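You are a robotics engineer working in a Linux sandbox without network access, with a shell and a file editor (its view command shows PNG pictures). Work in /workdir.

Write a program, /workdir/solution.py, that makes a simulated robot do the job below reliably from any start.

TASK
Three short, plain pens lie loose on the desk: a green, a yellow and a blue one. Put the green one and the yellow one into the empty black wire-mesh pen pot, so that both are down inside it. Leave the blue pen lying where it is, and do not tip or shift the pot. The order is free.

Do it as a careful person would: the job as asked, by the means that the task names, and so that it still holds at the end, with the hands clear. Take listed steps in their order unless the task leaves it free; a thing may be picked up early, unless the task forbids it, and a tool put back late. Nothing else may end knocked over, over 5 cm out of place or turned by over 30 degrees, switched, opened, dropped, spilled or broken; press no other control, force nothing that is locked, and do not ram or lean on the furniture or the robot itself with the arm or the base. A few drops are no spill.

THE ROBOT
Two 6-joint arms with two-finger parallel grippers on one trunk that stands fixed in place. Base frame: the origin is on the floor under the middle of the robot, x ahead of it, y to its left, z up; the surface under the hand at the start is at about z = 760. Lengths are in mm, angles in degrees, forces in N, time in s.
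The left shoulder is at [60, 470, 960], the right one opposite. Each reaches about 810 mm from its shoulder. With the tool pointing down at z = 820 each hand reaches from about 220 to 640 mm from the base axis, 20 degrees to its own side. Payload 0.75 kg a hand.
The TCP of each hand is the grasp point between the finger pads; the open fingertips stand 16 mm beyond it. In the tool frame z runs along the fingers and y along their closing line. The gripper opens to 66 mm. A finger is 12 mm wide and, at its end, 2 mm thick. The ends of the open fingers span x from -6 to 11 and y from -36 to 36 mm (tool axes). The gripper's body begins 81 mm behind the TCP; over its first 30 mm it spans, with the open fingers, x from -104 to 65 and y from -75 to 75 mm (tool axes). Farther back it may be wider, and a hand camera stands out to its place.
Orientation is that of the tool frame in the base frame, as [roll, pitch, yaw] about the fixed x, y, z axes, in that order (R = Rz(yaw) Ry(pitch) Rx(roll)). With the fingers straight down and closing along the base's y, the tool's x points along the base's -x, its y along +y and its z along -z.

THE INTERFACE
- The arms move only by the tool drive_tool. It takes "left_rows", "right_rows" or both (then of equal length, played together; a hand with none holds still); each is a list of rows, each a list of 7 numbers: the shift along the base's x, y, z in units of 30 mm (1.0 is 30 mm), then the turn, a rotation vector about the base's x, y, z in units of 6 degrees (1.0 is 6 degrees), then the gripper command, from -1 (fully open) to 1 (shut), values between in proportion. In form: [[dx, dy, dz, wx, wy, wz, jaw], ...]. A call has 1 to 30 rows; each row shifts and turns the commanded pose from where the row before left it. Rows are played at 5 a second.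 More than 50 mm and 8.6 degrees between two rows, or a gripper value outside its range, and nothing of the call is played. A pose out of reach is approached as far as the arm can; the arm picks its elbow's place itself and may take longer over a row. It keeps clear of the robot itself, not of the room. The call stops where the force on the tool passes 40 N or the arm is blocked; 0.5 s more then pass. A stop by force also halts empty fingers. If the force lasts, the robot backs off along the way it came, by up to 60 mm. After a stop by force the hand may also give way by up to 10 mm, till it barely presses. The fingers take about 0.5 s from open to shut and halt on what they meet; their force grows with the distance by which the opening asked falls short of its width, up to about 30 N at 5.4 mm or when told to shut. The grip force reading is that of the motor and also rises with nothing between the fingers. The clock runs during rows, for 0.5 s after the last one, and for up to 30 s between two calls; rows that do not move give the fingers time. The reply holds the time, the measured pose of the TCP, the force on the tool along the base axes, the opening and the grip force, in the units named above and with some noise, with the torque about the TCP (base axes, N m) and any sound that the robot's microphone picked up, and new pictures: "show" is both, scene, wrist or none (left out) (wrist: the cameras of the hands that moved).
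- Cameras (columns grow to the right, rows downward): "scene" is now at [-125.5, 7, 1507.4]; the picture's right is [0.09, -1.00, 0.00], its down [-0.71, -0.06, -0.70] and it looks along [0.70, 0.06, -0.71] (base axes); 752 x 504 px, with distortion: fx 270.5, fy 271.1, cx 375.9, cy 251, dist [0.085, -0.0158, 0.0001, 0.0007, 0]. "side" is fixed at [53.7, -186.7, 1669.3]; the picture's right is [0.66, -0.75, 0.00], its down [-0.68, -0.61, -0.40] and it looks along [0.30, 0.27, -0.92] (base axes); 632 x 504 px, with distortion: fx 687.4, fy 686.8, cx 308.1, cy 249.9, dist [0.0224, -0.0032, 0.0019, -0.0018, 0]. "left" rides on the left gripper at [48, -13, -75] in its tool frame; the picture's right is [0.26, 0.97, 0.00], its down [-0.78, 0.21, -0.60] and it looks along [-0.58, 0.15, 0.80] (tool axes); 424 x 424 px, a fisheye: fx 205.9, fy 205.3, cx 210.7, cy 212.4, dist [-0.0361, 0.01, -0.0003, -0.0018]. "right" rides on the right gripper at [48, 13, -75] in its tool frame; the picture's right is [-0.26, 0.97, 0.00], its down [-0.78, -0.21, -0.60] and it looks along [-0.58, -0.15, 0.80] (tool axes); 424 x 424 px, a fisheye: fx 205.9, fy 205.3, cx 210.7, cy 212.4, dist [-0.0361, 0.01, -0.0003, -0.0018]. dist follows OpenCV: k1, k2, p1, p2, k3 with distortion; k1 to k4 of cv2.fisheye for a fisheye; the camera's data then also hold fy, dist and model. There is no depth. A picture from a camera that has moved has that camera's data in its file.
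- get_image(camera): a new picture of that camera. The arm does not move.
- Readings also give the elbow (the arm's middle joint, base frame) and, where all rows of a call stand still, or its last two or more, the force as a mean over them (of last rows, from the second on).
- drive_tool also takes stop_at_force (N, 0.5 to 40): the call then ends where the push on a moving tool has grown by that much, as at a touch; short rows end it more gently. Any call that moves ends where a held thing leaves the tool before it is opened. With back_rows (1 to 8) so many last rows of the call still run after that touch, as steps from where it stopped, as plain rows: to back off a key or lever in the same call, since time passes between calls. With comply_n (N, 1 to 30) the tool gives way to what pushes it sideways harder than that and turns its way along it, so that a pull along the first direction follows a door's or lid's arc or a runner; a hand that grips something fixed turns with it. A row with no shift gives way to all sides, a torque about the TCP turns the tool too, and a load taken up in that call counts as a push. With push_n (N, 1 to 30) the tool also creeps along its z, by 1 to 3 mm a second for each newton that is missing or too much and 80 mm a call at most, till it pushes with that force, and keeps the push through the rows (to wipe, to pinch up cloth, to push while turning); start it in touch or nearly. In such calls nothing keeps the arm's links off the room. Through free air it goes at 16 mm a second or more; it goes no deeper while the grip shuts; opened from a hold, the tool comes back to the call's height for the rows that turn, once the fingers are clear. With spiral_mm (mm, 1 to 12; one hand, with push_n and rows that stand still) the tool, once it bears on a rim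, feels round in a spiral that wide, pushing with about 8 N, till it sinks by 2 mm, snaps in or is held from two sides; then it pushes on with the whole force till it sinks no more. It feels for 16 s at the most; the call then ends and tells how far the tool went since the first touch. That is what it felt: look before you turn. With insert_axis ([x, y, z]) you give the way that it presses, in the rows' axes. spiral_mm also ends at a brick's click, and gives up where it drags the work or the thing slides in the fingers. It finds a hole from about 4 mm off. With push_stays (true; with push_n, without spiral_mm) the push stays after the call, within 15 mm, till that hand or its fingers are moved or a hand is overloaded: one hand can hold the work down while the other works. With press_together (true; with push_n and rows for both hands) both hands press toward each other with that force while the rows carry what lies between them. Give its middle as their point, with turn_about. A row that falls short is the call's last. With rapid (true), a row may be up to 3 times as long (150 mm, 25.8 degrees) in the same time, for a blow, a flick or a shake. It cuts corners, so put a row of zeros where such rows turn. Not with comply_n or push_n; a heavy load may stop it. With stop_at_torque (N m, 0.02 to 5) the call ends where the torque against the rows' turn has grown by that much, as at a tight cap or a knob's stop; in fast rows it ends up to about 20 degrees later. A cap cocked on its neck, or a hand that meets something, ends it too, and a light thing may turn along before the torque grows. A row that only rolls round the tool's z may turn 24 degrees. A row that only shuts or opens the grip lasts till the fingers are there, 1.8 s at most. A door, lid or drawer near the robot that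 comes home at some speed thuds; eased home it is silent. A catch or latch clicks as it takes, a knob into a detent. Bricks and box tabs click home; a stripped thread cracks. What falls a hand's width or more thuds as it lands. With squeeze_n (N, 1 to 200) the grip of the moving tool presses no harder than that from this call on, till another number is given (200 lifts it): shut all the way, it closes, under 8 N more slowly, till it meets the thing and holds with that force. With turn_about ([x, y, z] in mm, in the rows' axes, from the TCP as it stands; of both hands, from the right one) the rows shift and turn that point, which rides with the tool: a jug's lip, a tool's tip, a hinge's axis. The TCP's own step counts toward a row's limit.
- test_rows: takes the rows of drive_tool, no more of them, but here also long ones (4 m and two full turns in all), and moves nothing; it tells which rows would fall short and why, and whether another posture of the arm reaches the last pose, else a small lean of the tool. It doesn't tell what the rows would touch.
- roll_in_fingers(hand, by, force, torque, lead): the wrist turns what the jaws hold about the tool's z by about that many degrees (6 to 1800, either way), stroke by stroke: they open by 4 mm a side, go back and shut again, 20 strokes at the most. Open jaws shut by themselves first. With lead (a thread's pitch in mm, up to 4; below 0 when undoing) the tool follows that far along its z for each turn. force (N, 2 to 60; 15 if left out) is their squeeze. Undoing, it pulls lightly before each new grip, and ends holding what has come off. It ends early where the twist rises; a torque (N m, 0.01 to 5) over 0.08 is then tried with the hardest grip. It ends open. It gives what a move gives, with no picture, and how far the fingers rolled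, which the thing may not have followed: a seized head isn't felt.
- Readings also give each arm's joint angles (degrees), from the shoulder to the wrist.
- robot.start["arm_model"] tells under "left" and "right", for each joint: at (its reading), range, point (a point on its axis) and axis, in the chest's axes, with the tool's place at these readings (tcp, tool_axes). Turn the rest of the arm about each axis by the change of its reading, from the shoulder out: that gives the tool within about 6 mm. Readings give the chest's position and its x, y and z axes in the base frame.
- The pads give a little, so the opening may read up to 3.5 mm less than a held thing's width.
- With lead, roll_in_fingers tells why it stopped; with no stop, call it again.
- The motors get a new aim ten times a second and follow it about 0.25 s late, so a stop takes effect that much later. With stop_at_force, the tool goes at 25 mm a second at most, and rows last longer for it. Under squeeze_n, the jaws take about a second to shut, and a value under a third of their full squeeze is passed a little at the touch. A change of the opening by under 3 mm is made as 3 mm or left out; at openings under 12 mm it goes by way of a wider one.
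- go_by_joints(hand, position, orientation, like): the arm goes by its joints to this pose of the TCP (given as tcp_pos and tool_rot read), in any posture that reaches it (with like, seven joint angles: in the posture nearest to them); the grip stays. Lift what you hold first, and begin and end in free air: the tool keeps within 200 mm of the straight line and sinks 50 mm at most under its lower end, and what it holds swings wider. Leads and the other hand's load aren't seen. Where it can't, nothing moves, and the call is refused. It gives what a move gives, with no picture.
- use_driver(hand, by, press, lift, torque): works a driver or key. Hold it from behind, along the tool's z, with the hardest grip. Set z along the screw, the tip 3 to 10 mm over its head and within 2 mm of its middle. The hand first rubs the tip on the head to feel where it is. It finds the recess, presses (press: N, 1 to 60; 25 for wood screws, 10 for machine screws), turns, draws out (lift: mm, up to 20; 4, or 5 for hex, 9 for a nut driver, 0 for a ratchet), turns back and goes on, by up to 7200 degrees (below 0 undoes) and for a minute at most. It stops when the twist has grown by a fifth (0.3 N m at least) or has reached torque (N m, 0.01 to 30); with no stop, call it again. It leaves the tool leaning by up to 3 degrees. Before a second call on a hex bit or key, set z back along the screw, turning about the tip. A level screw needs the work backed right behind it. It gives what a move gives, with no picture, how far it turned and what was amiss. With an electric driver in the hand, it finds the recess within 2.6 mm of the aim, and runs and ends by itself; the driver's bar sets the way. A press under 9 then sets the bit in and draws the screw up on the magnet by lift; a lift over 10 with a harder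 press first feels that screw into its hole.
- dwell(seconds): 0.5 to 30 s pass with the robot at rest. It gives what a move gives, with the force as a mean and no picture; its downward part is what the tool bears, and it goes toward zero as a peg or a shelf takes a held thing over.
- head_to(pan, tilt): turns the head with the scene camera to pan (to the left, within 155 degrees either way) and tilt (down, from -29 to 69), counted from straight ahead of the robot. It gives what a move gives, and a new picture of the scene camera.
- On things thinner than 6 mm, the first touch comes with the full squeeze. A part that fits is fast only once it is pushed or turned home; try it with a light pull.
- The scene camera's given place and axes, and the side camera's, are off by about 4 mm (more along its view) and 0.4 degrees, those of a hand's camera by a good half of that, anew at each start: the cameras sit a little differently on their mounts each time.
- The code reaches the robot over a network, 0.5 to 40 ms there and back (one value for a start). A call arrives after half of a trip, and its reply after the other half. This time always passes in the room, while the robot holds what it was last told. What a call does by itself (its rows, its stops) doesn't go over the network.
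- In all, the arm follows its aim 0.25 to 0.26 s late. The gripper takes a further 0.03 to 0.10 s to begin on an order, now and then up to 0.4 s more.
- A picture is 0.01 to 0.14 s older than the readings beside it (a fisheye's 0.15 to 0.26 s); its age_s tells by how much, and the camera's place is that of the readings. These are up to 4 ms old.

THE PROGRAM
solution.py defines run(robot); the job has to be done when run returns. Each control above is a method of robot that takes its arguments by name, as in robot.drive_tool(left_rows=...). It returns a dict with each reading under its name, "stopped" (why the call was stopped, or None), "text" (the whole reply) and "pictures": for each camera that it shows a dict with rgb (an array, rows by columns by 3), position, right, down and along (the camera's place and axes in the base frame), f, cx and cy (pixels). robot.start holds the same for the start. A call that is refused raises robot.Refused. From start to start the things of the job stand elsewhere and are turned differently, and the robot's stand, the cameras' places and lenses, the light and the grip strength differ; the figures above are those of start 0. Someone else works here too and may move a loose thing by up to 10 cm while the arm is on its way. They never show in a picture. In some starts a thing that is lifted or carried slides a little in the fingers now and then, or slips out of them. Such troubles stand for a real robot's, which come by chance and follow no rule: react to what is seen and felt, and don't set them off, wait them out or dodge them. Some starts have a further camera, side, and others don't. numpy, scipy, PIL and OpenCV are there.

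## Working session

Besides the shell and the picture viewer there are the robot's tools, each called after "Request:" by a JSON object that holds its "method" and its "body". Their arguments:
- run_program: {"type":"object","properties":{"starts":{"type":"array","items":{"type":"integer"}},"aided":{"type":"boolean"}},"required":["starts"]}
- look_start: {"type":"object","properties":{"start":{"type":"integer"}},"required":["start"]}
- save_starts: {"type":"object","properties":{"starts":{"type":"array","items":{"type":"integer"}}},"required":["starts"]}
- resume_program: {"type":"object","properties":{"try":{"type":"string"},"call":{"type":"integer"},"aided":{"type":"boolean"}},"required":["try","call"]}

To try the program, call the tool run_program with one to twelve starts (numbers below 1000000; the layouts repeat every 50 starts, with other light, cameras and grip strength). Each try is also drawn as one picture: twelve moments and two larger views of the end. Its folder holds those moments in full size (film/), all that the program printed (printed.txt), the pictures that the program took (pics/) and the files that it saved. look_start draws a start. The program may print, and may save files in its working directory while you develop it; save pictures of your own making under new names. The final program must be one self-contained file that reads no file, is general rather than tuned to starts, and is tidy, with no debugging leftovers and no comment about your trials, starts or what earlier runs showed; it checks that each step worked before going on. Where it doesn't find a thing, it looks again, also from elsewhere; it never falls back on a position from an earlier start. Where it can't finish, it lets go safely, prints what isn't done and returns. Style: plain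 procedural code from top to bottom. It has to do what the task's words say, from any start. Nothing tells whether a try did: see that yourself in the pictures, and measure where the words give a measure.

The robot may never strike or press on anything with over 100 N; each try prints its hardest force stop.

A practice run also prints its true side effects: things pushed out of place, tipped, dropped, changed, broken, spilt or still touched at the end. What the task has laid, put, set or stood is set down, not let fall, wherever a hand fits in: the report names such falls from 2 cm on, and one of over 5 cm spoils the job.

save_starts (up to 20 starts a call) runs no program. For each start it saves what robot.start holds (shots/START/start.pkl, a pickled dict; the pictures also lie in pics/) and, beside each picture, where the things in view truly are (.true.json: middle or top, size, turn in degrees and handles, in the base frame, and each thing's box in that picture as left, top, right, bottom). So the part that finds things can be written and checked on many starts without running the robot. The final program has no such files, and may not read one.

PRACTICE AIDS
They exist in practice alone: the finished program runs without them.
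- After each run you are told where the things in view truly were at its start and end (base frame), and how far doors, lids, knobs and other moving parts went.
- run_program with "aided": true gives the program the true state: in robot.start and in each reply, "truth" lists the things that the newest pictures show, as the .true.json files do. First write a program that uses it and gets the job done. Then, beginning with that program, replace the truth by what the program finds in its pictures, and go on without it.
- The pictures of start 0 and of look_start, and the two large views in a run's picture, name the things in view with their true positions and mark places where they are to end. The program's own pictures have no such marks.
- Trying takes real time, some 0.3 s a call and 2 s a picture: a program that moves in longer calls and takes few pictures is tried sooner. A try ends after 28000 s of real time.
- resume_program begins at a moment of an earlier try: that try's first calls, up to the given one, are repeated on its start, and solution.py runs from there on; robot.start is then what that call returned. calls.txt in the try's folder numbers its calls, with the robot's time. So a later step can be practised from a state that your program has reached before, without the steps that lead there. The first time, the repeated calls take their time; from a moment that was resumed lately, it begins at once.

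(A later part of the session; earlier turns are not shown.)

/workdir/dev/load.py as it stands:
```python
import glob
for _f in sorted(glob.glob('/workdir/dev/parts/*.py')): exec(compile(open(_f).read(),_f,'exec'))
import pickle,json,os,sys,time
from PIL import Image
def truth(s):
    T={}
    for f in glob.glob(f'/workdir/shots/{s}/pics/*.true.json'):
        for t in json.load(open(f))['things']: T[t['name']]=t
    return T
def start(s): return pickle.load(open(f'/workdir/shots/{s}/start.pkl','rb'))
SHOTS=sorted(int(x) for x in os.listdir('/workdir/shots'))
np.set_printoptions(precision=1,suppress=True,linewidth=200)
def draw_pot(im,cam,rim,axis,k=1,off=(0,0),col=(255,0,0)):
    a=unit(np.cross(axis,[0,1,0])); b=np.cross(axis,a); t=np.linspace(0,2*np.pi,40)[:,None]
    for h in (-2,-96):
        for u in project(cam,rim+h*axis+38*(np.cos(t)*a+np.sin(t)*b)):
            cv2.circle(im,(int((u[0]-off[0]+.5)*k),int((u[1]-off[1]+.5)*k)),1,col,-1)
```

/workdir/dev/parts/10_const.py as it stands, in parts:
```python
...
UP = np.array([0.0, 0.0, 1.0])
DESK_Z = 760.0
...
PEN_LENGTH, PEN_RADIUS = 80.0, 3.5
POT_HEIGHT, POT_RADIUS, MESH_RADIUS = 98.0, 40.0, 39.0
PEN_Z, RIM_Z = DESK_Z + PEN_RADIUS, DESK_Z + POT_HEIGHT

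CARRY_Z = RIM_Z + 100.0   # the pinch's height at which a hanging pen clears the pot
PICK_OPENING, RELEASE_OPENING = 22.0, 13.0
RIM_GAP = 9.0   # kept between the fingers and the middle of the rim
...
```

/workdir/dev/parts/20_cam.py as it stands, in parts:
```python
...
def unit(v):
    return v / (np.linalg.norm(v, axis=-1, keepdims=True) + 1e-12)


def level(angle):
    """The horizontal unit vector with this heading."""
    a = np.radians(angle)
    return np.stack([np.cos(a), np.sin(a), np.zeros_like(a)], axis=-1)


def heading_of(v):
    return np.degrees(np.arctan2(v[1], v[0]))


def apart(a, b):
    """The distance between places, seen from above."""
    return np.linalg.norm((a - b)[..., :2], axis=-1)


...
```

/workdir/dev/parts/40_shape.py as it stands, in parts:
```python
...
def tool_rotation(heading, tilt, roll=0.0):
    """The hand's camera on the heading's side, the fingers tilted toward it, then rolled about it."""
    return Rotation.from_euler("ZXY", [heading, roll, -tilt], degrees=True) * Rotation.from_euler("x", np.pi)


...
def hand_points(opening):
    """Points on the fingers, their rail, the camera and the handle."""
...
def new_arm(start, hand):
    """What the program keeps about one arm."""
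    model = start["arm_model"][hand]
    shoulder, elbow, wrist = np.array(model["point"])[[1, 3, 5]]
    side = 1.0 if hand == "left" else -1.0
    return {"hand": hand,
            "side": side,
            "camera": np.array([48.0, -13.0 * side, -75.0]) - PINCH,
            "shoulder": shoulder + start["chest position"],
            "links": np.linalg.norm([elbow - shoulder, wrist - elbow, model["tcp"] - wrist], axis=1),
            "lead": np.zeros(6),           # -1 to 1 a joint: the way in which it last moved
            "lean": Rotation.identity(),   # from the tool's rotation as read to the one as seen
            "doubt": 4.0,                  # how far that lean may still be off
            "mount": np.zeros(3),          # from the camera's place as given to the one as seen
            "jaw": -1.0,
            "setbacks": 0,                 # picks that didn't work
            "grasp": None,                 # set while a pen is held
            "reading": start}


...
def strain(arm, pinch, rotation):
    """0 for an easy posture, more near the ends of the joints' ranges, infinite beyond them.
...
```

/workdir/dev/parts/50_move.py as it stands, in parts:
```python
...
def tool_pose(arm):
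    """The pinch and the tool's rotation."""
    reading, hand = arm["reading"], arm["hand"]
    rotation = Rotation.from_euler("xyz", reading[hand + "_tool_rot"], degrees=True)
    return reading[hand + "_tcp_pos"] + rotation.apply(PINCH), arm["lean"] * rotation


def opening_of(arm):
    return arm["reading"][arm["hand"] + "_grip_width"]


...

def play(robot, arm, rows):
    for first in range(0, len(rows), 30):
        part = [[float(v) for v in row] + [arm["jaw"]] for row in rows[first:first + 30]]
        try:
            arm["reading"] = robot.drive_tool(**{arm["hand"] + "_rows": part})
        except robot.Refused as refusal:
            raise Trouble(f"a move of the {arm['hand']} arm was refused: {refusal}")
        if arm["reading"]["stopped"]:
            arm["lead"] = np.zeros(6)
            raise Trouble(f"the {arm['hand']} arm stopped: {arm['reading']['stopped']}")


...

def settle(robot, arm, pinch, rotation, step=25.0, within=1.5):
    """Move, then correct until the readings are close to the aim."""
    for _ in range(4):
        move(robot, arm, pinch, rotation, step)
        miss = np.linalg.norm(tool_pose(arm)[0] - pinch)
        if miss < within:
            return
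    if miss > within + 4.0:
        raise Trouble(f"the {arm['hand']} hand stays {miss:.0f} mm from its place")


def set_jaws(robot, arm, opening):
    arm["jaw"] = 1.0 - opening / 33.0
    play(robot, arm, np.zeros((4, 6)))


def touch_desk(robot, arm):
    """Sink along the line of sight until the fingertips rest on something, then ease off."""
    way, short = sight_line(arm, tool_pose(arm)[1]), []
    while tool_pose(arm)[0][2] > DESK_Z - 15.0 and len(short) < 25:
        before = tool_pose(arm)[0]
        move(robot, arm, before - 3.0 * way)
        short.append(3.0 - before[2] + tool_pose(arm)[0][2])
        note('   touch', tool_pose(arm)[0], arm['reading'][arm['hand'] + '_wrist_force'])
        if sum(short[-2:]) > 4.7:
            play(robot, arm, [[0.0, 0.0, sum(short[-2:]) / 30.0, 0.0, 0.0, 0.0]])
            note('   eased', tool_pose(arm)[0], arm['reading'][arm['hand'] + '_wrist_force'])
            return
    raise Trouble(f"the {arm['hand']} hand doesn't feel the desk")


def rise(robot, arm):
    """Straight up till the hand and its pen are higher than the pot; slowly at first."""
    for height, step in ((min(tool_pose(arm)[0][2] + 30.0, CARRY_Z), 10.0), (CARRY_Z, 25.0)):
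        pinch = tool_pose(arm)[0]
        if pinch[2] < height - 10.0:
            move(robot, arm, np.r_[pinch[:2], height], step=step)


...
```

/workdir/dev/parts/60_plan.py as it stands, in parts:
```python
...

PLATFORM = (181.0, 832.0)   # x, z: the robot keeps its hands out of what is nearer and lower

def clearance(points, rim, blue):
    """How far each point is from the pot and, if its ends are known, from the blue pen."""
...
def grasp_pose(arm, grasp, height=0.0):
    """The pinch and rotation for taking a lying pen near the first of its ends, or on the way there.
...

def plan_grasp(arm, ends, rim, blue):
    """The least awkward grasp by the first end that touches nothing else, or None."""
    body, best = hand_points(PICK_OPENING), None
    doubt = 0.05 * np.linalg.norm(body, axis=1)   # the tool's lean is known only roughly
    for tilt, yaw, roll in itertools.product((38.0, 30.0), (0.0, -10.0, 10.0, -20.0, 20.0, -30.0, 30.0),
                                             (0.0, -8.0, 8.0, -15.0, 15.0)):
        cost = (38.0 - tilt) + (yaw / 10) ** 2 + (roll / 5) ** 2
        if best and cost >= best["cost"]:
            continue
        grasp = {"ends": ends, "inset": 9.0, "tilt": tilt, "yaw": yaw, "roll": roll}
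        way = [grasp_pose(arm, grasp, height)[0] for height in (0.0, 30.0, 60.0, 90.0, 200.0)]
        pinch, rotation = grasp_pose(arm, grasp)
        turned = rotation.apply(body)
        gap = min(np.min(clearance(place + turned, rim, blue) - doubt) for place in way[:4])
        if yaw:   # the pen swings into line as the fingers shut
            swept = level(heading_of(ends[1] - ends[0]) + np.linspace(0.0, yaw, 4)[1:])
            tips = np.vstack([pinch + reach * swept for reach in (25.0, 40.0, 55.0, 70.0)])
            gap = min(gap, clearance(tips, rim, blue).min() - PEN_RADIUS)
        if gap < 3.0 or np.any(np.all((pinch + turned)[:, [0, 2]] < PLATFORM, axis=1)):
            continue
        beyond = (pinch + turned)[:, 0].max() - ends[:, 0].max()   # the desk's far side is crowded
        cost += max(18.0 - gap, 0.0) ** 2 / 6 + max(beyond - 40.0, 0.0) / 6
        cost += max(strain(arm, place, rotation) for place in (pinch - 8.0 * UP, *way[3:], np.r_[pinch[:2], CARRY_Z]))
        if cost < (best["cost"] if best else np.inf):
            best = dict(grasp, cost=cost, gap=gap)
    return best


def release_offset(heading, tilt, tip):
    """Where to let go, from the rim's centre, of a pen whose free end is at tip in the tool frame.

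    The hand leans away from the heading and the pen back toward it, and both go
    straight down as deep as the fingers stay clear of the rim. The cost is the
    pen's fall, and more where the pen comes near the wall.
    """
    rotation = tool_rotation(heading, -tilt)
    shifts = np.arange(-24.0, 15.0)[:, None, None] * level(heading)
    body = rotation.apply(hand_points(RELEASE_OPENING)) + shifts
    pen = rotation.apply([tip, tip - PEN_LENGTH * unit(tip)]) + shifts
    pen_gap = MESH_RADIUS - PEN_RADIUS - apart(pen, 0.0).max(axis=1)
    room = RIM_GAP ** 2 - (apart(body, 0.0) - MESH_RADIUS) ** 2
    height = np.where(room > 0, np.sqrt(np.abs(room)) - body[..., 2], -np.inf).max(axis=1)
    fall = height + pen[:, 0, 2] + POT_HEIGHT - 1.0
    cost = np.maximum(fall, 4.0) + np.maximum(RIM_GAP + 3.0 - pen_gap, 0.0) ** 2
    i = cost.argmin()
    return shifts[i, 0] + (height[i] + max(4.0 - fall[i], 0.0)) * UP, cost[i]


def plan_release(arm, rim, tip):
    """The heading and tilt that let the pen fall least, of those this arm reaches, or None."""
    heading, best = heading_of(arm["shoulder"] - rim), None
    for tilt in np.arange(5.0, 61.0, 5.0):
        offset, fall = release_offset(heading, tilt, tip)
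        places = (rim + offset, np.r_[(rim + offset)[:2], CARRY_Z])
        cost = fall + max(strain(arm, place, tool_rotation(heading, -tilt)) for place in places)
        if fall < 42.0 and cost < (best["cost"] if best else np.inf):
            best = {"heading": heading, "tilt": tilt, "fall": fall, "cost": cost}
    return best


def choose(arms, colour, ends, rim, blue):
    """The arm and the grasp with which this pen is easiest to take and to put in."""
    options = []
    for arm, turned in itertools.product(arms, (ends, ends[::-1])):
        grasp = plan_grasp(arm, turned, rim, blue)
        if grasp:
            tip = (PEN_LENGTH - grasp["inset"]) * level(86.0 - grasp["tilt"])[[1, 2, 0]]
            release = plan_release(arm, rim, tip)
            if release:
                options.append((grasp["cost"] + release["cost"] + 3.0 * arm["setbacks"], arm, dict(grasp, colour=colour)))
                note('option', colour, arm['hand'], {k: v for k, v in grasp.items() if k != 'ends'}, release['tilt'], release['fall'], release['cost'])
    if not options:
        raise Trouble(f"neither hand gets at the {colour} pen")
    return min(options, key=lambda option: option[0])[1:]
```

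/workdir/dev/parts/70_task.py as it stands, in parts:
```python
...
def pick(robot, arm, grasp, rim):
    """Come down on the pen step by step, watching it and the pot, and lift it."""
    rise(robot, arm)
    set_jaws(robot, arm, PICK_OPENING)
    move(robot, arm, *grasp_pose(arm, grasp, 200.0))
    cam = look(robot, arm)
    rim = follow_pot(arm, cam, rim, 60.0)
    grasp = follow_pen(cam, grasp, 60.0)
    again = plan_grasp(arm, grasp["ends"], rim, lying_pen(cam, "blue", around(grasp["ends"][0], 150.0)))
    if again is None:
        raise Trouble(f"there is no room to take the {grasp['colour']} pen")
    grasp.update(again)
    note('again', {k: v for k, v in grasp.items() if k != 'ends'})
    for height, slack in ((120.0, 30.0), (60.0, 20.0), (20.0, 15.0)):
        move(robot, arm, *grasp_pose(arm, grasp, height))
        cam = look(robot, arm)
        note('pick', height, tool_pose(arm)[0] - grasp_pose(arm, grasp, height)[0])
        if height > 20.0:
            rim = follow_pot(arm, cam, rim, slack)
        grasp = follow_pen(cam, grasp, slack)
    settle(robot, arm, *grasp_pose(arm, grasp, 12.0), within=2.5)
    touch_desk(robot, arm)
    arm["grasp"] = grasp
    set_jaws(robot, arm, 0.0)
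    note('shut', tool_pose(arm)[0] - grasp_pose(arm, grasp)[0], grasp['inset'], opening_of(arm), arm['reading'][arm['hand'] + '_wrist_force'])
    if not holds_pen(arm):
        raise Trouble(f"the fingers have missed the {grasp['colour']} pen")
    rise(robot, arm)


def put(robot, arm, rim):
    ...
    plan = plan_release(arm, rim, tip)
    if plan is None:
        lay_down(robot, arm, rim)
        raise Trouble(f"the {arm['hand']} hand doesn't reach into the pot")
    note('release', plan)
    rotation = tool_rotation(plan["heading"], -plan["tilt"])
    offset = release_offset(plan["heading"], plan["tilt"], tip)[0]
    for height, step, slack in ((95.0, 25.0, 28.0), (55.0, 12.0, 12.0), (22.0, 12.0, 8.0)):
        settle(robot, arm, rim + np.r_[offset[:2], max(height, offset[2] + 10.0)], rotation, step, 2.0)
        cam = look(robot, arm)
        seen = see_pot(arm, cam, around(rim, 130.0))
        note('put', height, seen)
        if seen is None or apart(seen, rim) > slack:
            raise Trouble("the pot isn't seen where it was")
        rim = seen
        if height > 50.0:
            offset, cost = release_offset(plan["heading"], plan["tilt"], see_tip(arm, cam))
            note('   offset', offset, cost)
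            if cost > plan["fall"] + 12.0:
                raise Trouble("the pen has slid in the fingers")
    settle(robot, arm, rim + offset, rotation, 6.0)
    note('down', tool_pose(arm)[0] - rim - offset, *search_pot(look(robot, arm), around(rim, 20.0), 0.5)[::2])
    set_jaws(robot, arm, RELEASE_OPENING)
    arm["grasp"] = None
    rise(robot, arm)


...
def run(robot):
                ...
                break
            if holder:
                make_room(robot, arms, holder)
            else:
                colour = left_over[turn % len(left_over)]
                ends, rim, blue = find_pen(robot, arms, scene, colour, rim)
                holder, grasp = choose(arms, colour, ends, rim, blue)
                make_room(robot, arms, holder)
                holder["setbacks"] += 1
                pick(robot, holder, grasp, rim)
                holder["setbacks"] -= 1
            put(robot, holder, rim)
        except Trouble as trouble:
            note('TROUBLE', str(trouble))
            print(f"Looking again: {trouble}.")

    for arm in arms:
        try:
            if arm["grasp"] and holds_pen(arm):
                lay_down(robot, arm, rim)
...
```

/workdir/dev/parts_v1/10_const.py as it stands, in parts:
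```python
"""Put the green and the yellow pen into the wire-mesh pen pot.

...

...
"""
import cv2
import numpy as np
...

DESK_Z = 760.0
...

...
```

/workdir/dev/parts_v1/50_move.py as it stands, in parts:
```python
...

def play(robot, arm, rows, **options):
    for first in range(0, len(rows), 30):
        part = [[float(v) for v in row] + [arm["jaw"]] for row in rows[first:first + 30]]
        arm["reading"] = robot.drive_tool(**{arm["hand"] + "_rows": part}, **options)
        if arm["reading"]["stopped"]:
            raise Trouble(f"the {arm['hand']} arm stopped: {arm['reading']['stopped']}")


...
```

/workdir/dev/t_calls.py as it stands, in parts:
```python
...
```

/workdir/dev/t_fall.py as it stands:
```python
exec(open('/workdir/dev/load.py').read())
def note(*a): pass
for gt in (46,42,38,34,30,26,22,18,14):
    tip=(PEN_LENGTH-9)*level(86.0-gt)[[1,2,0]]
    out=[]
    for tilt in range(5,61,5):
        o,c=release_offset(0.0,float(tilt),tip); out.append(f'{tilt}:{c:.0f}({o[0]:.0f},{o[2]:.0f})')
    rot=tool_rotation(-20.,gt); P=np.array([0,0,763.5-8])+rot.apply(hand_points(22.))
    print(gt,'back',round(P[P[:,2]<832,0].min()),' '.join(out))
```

```bash
cd /workdir; cat dev/show.sh; python3 dev/t_calls.py 022_start2 TROUBLE 0 12 1 green | cut -c1-200; echo; python3 dev/t_calls.py 022_start2 TROUBLE 4 12 1 yellow | cut -c1-200; grep -n "force on the tool passed" runs/022_start2/calls.txt | head -3 | cut -c1-300
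```

```text
# show.sh RUN : short view of notes
grep -v "touch\|eased\|inside\|blue" /workdir/runs/$1/notes.txt | cut -c1-${2:-140}
43 r 5 cmd [ 23.8  10.8 -61.8] pinch [ 383.  -152.7  822.3] F [-7.2 -8.   6.4] w 22.0 q [ 53  18 124 -79  18 -71] ('green', [450.0, -120.0, 763.0], 760.0) ('pen p', [387.0, 57.0, 809.0], 760.0)
48 r 5 cmd [ 27.4  15.6 -39.4] pinch [ 410.3 -136.6  781.9] F [-7.9 -6.7  7.2] w 22.0 q [ 51  28 118 -97  17 -55] ('green', [450.0, -120.0, 763.0], 760.0) ('pen p', [387.0, 57.0, 809.0], 760.0)
52 r 3 cmd [ 1.3  3.1 -6.3] pinch [ 411.7 -134.7  775.2] F [ -5.7 -10.    5.9] w 22.0 q [ 51  30 117 -95  18 -55] ('green', [450.0, -120.0, 763.0], 760.0) ('pen p', [387.0, 57.0, 809.0], 760.0)
53 r 3 cmd [ 0.5  0.8 -2.8] pinch [ 412.2 -133.8  772.8] F [-6.3 -8.6  7.4] w 22.0 q [ 51  30 117 -96  18 -55] ('green', [450.0, -120.0, 763.0], 760.0) ('pen p', [387.0, 57.0, 809.0], 760.0)
55 r 3 cmd [ 0.3  0.5 -3. ] pinch [ 412.2 -133.1  769.9] F [-5.8 -8.8  7.1] w 22.0 q [ 51  31 116 -97  18 -54] ('green', [450.0, -120.0, 763.0], 760.0) ('pen p', [387.0, 57.0, 809.0], 760.0)
57 r 3 cmd [ 0.3  0.5 -3. ] pinch [ 412.4 -132.2  768. ] F [-4.3 -6.4  6.4] w 22.0 q [ 52  31 116 -98  18 -53] ('green', [450.0, -120.0, 763.0], 760.0) ('pen p', [387.0, 57.0, 809.0], 760.0)
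59 r 3 cmd [ 0.3  0.5 -3. ] pinch [ 412.1 -131.5  764. ] F [-6.3 -7.4  6.4] w 22.0 q [ 52  32 116 -98  18 -52] ('green', [450.0, -120.0, 763.0], 760.0) ('pen p', [387.0, 57.0, 809.0], 760.0)
61 r 3 cmd [ 0.3  0.5 -3. ] pinch [ 412.8 -130.1  762.6] F [ -8.2 -10.1   9.7] w 22.0 q [  52   32  116 -100   18  -51] ('green', [450.0, -120.0, 763.0], 760.0) ('pen p', [387.0, 57.0, 809.0], 760.0)
63 r 3 cmd [ 0.3  0.5 -3. ] pinch [ 413.8 -128.8  762.6] F [-11.6 -13.3  14.3] w 22.4 q [  52   32  116 -100   18  -50] ('green', [450.0, -120.0, 763.0], 760.0) ('pen p', [387.0, 57.0, 809.0], 760.0)
65 r 3 cmd [ 0.3  0.5 -3. ] pinch [ 414.8 -127.7  762.5] F [-16.4 -16.7  21.4] w 22.8 q [  52   32  116 -101   19  -49] ('green', [450.0, -120.0, 763.0], 760.0) ('pen p', [387.0, 57.0, 809.0], 760.0)
67 r 1 cmd [0.  0.  5.9] pinch [ 414.9 -127.5  762.6] F [-9.7 -5.8 12.6] w 22.4 q [ 52  32 115 -99  18 -51] ('green', [450.0, -120.0, 763.0], 760.0) ('pen p', [387.0, 57.0, 809.0], 760.0)
69 r 4 cmd [0. 0. 0.] pinch [ 417.  -128.4  763.4] F [1.8 2.3 0.9] w 8.4 q [ 52  32 115 -99  18 -51] ('green', [450.0, -118.0, 763.0], 759.0) ('pen p', [387.0, 57.0, 809.0], 760.0)
      time: 73.0
72 r 4 cmd [0. 0. 0.] pinch [ 416.4 -129.5  762.5] F [ 0.5 -0.7  0. ] w 5.2 q [ 52  32 115 -98  18 -53] ('green', [450.0, -119.0, 763.0], 759.0) ('pen p', [387.0, 57.0, 809.0], 760.0)

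295 l 6 cmd [ 22.8 -36.5 -90.7] pinch [390.8 181.7 883.7] F [-4.   5.5  5.5] w 22.0 q [ 32   7 125  59  23 106] ('pen p', [387.0, 57.0, 809.0], 760.0) ('yello', [440.0, 101.0, 763.0], 759.0)
300 l 5 cmd [ 13.9 -27.5 -60.8] pinch [403.4 155.4 820. ] F [-9.4  8.6  4.6] w 22.0 q [ 34  20 122  80  19  85] ('pen p', [387.0, 57.0, 809.0], 760.0) ('yello', [440.0, 101.0, 763.0], 759.0)
305 l 4 cmd [  6.  -31.1 -36.9] pinch [409.  126.1 784. ] F [-8.   9.5  7.2] w 22.0 q [ 38  28 116  91  16  76] ('pen p', [387.0, 57.0, 809.0], 760.0) ('yello', [440.0, 101.0, 763.0], 759.0)
309 l 3 cmd [-2.4 -6.9 -8.3] pinch [407.  120.3 774.8] F [-9.   6.6  8.2] w 22.0 q [ 38  30 116  94  16  73] ('pen p', [387.0, 57.0, 809.0], 760.0) ('yello', [440.0, 101.0, 763.0], 759.0)
310 l 3 cmd [-0.2 -0.6 -3.1] pinch [406.4 119.2 772.3] F [-7.6  7.9  7.4] w 22.0 q [ 38  31 116  96  16  72] ('pen p', [387.0, 57.0, 809.0], 760.0) ('yello', [440.0, 101.0, 763.0], 759.0)
312 l 3 cmd [-0.3 -0.6 -3.1] pinch [405.7 117.5 769.4] F [-8.1  7.2  7.1] w 22.0 q [ 39  31 116  98  16  70] ('pen p', [387.0, 57.0, 809.0], 760.0) ('yello', [440.0, 101.0, 763.0], 759.0)
314 l 3 cmd [-0.3 -0.7 -3.1] pinch [405.5 116.7 765.1] F [-7.6  8.1  8.7] w 22.0 q [ 39  32 115 100  16  68] ('pen p', [387.0, 57.0, 809.0], 760.0) ('yello', [440.0, 101.0, 763.0], 759.0)
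316 l 3 cmd [-0.4 -0.8 -3. ] pinch [404.8 115.  762.8] F [-8.   8.1  7.4] w 22.0 q [ 39  32 115 101  16  67] ('pen p', [387.0, 57.0, 809.0], 760.0) ('yello', [440.0, 101.0, 763.0], 759.0)
318 l 3 cmd [-0.5 -0.9 -3. ] pinch [406.5 113.9 762.3] F [-9.8 10.1 11.7] w 22.0 q [ 39  33 115 102  16  66] ('pen p', [387.0, 57.0, 809.0], 760.0) ('yello', [440.0, 101.0, 763.0], 759.0)
320 l 3 cmd [-0.5 -0.9 -3. ] pinch [407.7 112.8 762. ] F [-9.8 11.2 13.7] w 21.6 q [ 39  33 115 104  16  64] ('pen p', [387.0, 57.0, 809.0], 760.0) ('yello', [440.0, 101.0, 763.0], 759.0)
322 l 1 cmd [0.  0.  5.2] pinch [408.1 112.7 762.3] F [-4.9  5.8  5.6] w 22.0 q [ 39  33 114 102  16  66] ('pen p', [387.0, 57.0, 809.0], 760.0) ('yello', [440.0, 101.0, 763.0], 759.0)
324 l 4 cmd [0. 0. 0.] pinch [409.4 110.  767.3] F [ 2.6 -0.6  1.3] w 0.0 q [ 39  32 114 102  16  66] ('pen p', [387.0, 57.0, 809.0], 760.0) ('yello', [437.0, 93.0, 763.0], 759.0)
      time: 313.3
327 l 4 cmd [0. 0. 0.] pinch [408.5 110.2 766.8] F [ 0.4 -0.7  0.4] w 0.0 q [ 39  32 114 102  16  67] ('pen p', [387.0, 57.0, 809.0], 760.0) ('yello', [437.0, 93.0, 763.0], 759.0)
```

```bash
cd /workdir; cp -r dev/parts dev/parts_v3; python3 - <<'E'
s=open('dev/parts/60_plan.py').read()
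a=s.index('def release_offset'); b=s.index('def plan_release')
s=s[:a]+'''def lift_over(points, radius, gap):
    """For each row of points: the lift that keeps them gap from a level ring round the origin."""
    room = gap ** 2 - (apart(points, 0.0) - radius) ** 2
    return np.where(room > 0, np.sqrt(np.abs(room)) - points[..., 2], -np.inf).max(axis=1)


def release_offset(heading, tilt, tip):
    """Where to let go, from the rim's centre, of a pen whose free end is at tip in the tool frame.

    The hand leans away from the heading and the pen back toward it. Both go straight
    down as deep as the fingers stay clear of the rim, and the pen of one that leans
    across the pot. The cost is the pen's fall, and more where it comes near the wall.
    """
    rotation = tool_rotation(heading, -tilt)
    shifts = np.arange(-24.0, 15.0)[:, None, None] * level(heading)
    body = rotation.apply(hand_points(RELEASE_OPENING)) + shifts
    pen = rotation.apply(np.linspace(tip, tip - PEN_LENGTH * unit(tip), 41)) + shifts
    pen_gap = MESH_RADIUS - PEN_RADIUS - apart(pen, 0.0).max(axis=1)
    height = np.maximum(lift_over(body, MESH_RADIUS, RIM_GAP),
                        lift_over(pen, 0.0, 2 * PEN_RADIUS + 3.0) + LEANING_PEN_Z - RIM_Z)
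    fall = height + pen[:, 0, 2] + POT_HEIGHT - 1.0
    cost = np.maximum(fall, 4.0) + np.maximum(RIM_GAP + 3.0 - pen_gap, 0.0) ** 2
    i = cost.argmin()
    return shifts[i, 0] + (height[i] + max(4.0 - fall[i], 0.0)) * UP, cost[i]


'''+s[b:]
open('dev/parts/60_plan.py','w').write(s)
s=open('dev/parts/10_const.py').read()
s=s.replace("DESK_Z + POT_HEIGHT\n","DESK_Z + POT_HEIGHT\nLEANING_PEN_Z = DESK_Z + 23.0   # where a pen that leans in the pot crosses the pot's axis\n")
open('dev/parts/10_const.py','w').write(s)
E
python3 dev/t_fall.py
```

```text
46 back -170 5:22(-16,-18) 10:6(-12,-30) 15:7(-11,-26) 20:10(-9,-20) 25:15(-6,-14) 30:9(-23,-19) 35:11(-23,-15) 40:15(-24,-11) 45:22(-18,-5) 50:28(-11,1) 55:35(-5,6) 60:41(1,10)
42 back -168 5:33(-19,-13) 10:15(-15,-25) 15:7(-14,-28) 20:10(-12,-22) 25:14(-9,-16) 30:19(-6,-10) 35:12(-22,-15) 40:15(-23,-11) 45:20(-22,-6) 50:26(-16,-0) 55:32(-10,5) 60:38(-4,9)
38 back -165 5:51(-21,-9) 10:26(-19,-17) 15:9(-15,-29) 20:10(-15,-24) 25:13(-13,-18) 30:18(-9,-12) 35:22(-5,-6) 40:16(-22,-10) 45:20(-23,-6) 50:24(-21,-2) 55:30(-15,4) 60:36(-9,8)
34 back -162 5:81(-23,-5) 10:44(-21,-12) 15:18(-18,-24) 20:11(-18,-26) 25:14(-16,-20) 30:17(-13,-14) 35:21(-9,-8) 40:25(-5,-3) 45:20(-23,-6) 50:24(-23,-2) 55:29(-20,3) 60:34(-13,8)
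30 back -158 5:109(-24,-2) 10:69(-22,-10) 15:34(-20,-19) 20:14(-18,-26) 25:14(-19,-22) 30:17(-17,-16) 35:20(-14,-11) 40:24(-9,-5) 45:25(-24,-7) 50:24(-23,-2) 55:28(-23,2) 60:33(-18,7)
26 back -149 5:167(-24,-2) 10:102(-24,-4) 15:57(-22,-14) 20:22(-20,-26) 25:17(-19,-22) 30:18(-19,-17) 35:20(-18,-13) 40:23(-14,-7) 45:27(-9,-1) 50:25(-22,-2) 55:28(-23,2) 60:32(-23,6)
22 back -140 5:236(-24,-2) 10:150(-24,-4) 15:90(-23,-10) 20:46(-21,-23) 25:24(-20,-22) 30:21(-19,-17) 35:22(-19,-13) 40:23(-18,-9) 45:27(-14,-3) 50:30(-10,2) 55:29(-22,2) 60:32(-23,6)
18 back -132 5:311(-24,-2) 10:217(-24,-4) 15:132(-24,-7) 20:73(-23,-15) 25:38(-21,-23) 30:25(-19,-17) 35:24(-19,-13) 40:25(-19,-9) 45:27(-18,-5) 50:30(-15,0) 55:30(-22,2) 60:33(-22,6)
14 back -125 5:386(-24,-2) 10:290(-24,-4) 15:196(-24,-7) 20:113(-24,-11) 25:62(-23,-23) 30:38(-21,-19) 35:28(-19,-13) 40:28(-19,-9) 45:29(-19,-5) 50:30(-20,-1) 55:32(-19,3) 60:34(-22,6)
```

```bash
cd /workdir; python3 - <<'E'
def sub(f,a,b):
    p='dev/parts/'+f; s=open(p).read(); assert s.count(a)==1,(f,a,s.count(a)); open(p,'w').write(s.replace(a,b))
s=open('dev/parts/60_plan.py').read()
a=s.index('def plan_grasp'); b=s.index('def lift_over')
s=s[:a]+'''def plan_grasp(arm, ends, rim, blue):
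    """The least awkward grasp by the first end that touches nothing else, or None."""
    body, best = hand_points(PICK_OPENING), None
    doubt = 0.05 * np.linalg.norm(body, axis=1)   # the tool's lean is known only roughly
    for tilt, yaw, roll in itertools.product((38.0, 32.0, 26.0, 20.0), (0.0, -10.0, 10.0, -20.0, 20.0, -30.0, 30.0),
                                             (0.0, -8.0, 8.0)):
        cost = 0.6 * (38.0 - tilt) + (yaw / 10) ** 2 + (roll / 4) ** 2
        if best and cost >= best["cost"]:
            continue
        grasp = {"ends": ends, "inset": 9.0, "tilt": tilt, "yaw": yaw, "roll": roll}
        way = np.array([grasp_pose(arm, grasp, height)[0] for height in (-6.0, 20.0, 40.0, 60.0, 90.0, 200.0)])
        pinch, rotation = grasp_pose(arm, grasp)
        points = way[:-1, None] + rotation.apply(body)
        gap = min(np.min(clearance(part, rim, blue) - doubt) for part in points)
        if yaw:   # the pen swings into line as the fingers shut
            swept = level(heading_of(ends[1] - ends[0]) + np.linspace(0.0, yaw, 4)[1:])
            tips = np.vstack([pinch + reach * swept for reach in (25.0, 40.0, 55.0, 70.0)])
            gap = min(gap, clearance(tips, rim, blue).min() - PEN_RADIUS)
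        as_read = way[:-1, None] + (arm["lean"].inv() * rotation).apply(body)
        gap = min(gap, as_read[as_read[..., 2] < PLATFORM_Z, 0].min() - PLATFORM_X)
        if gap < 3.0:
            continue
        beyond = points[0, :, 0].max() - ends[:, 0].max()   # the desk's far side is crowded
        cost += max(18.0 - gap, 0.0) ** 2 / 8 + max(beyond - 40.0, 0.0) / 6
        cost += max(strain(arm, place, rotation) for place in (way[0], *way[4:], np.r_[pinch[:2], CARRY_Z]))
        cost += sum(max(4.0 - np.degrees((rotation * other.inv()).magnitude()) / 4, 0.0) for other in arm["missed"])
        if cost < (best["cost"] if best else np.inf):
            best = dict(grasp, cost=cost, gap=gap)
    return best


'''+s[b:]
open('dev/parts/60_plan.py','w').write(s)
sub('60_plan.py','PLATFORM = (181.0, 832.0)   # x, z: the robot keeps its hands out of what is nearer and lower','PLATFORM_X, PLATFORM_Z = 181.0, 832.0   # the robot keeps its hands out of what is nearer and lower')
sub('60_plan.py',' + 3.0 * arm["setbacks"]','')
sub('40_shape.py','''"setbacks": 0,                 # picks that didn't work''','''"missed": [],                  # the tool's rotations in picks that didn't work''')
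sub('70_task.py','''                holder["setbacks"] += 1
''','')
sub('70_task.py','''                holder["setbacks"] -= 1
''','')
sub('70_task.py','''    grasp.update(again)
''','''    grasp.update(again)
    arm["missed"].append(grasp_pose(arm, grasp)[1])
''')
sub('70_task.py','''    set_jaws(robot, arm, 0.0)
    note('shut',''','''    set_jaws(robot, arm, 0.0, squeeze=7.0)
    note('soft', tool_pose(arm)[0] - grasp_pose(arm, grasp)[0], opening_of(arm), arm['reading'][arm['hand'] + '_wrist_force'])
    set_jaws(robot, arm, 0.0)
    note('shut',''')
sub('70_task.py','''{grasp['colour']} pen")
    rise(robot, arm)
''','''{grasp['colour']} pen")
    arm["missed"].pop()
    rise(robot, arm)
''')
sub('70_task.py','rotation, step, 2.0)','rotation, step, 7.0)')
sub('70_task.py','settle(robot, arm, rim + offset, rotation, 6.0)','settle(robot, arm, rim + offset, rotation, 6.0, 4.5)')
sub('70_task.py','settle(robot, arm, *grasp_pose(arm, grasp, 12.0), within=2.5)','settle(robot, arm, *grasp_pose(arm, grasp, 12.0), 25.0, 2.5)')
sub('50_move.py','def play(robot, arm, rows):','def play(robot, arm, rows, **options):')
sub('50_move.py','''{arm["hand"] + "_rows": part})''','''{arm["hand"] + "_rows": part}, **options)''')
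sub('50_move.py','def settle(robot, arm, pinch, rotation, step=25.0, within=1.5):','def settle(robot, arm, pinch, rotation, step, within):')
sub('50_move.py','''def set_jaws(robot, arm, opening):
    arm["jaw"] = 1.0 - opening / 33.0
    play(robot, arm, np.zeros((4, 6)))''','''def set_jaws(robot, arm, opening, squeeze=200.0):
    arm["jaw"] = 1.0 - opening / 33.0
    play(robot, arm, np.zeros((4, 6)), squeeze_n=squeeze)''')
sub('50_move.py','''        if sum(short[-2:]) > 4.7:
            play(robot, arm, [[0.0, 0.0, sum(short[-2:]) / 30.0, 0.0, 0.0, 0.0]])''','''        if sum(short[-2:]) > 4.5 and arm["reading"][arm["hand"] + "_wrist_force"][2] > 10.0:
            play(robot, arm, [[0.0, 0.0, sum(short[-3:]) / 30.0, 0.0, 0.0, 0.0]])''')
E
sh dev/build.sh; cat dev/summ.py; cat dev/t_opt3.py | head -40
```

```text
import sys,glob,pickle,numpy as np,re
for run in sorted(sum([glob.glob(f'/workdir/runs/{a}*') for a in sys.argv[1:]],[]),key=lambda r:(r.split('/')[-1][:3],int(r.split('start')[-1]))):
    try: L=pickle.load(open(run+'/log.pkl','rb'))
    except Exception as e: print(run,e); continue
    T0={};T={};ev=[]
    for n,k,r in L:
        if n=='note':
            if k[0]=='TROUBLE': ev.append('T:'+re.sub(r'stopped in row (\d+) \(\w+ hand\):',r'r\1',k[1])[:60].replace('the ',''))
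            if k[0]=='release': ev.append('rel%d/%d'%(k[1]['tilt'],k[1]['fall']))
            if k[0]=='shut': ev.append('w%.1f'%k[3])
            if 'Traceback' in str(k[0]): ev.append('CRASH')
            continue
        for t in r.get('truth') or []:
            T[t['name']]=t; T0.setdefault(t['name'],t)
    out=[]
    if 'pen pot' in T:
        pot=np.array(T['pen pot']['centre'])
        out.append('pot(%d,%d) d%.1f'%(*T0['pen pot']['centre'][:2],np.linalg.norm(pot-T0['pen pot']['centre'])))
        for c in('green','yellow'):
            p=np.array(T[c+' mini pen']['centre']); out.append(c[0]+('IN' if np.linalg.norm((p-pot)[:2])<34 and p[2]<815 else '--OUT--'))
        out.append('blue d%.0f'%np.linalg.norm(np.array(T['blue mini pen']['centre'])-T0['blue mini pen']['centre']))
    print(run.split('/')[-1],*out,'|',' '.join(ev))
exec(open('/workdir/dev/t_opt.py').read())
B=[];F=[]
for d in K:
    T=np.array(d['T']['pen pot']['centre'])
    r,a,s=search_pot(d['cam'],around(T,130),4.); r2,a2,s2=search_pot(d['cam'],around(r,12),4.)
    B.append((s,s2-s,np.degrees(np.linalg.norm(a-a2)),apart(r,T)))
B=np.array(B); print(np.sort(B[:,0])[:8]*100,np.sort(B[:,1])[::-1][:8]*100,np.sort(B[:,2])[::-1][:8],np.sort(B[:,3])[::-1][:8])
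```

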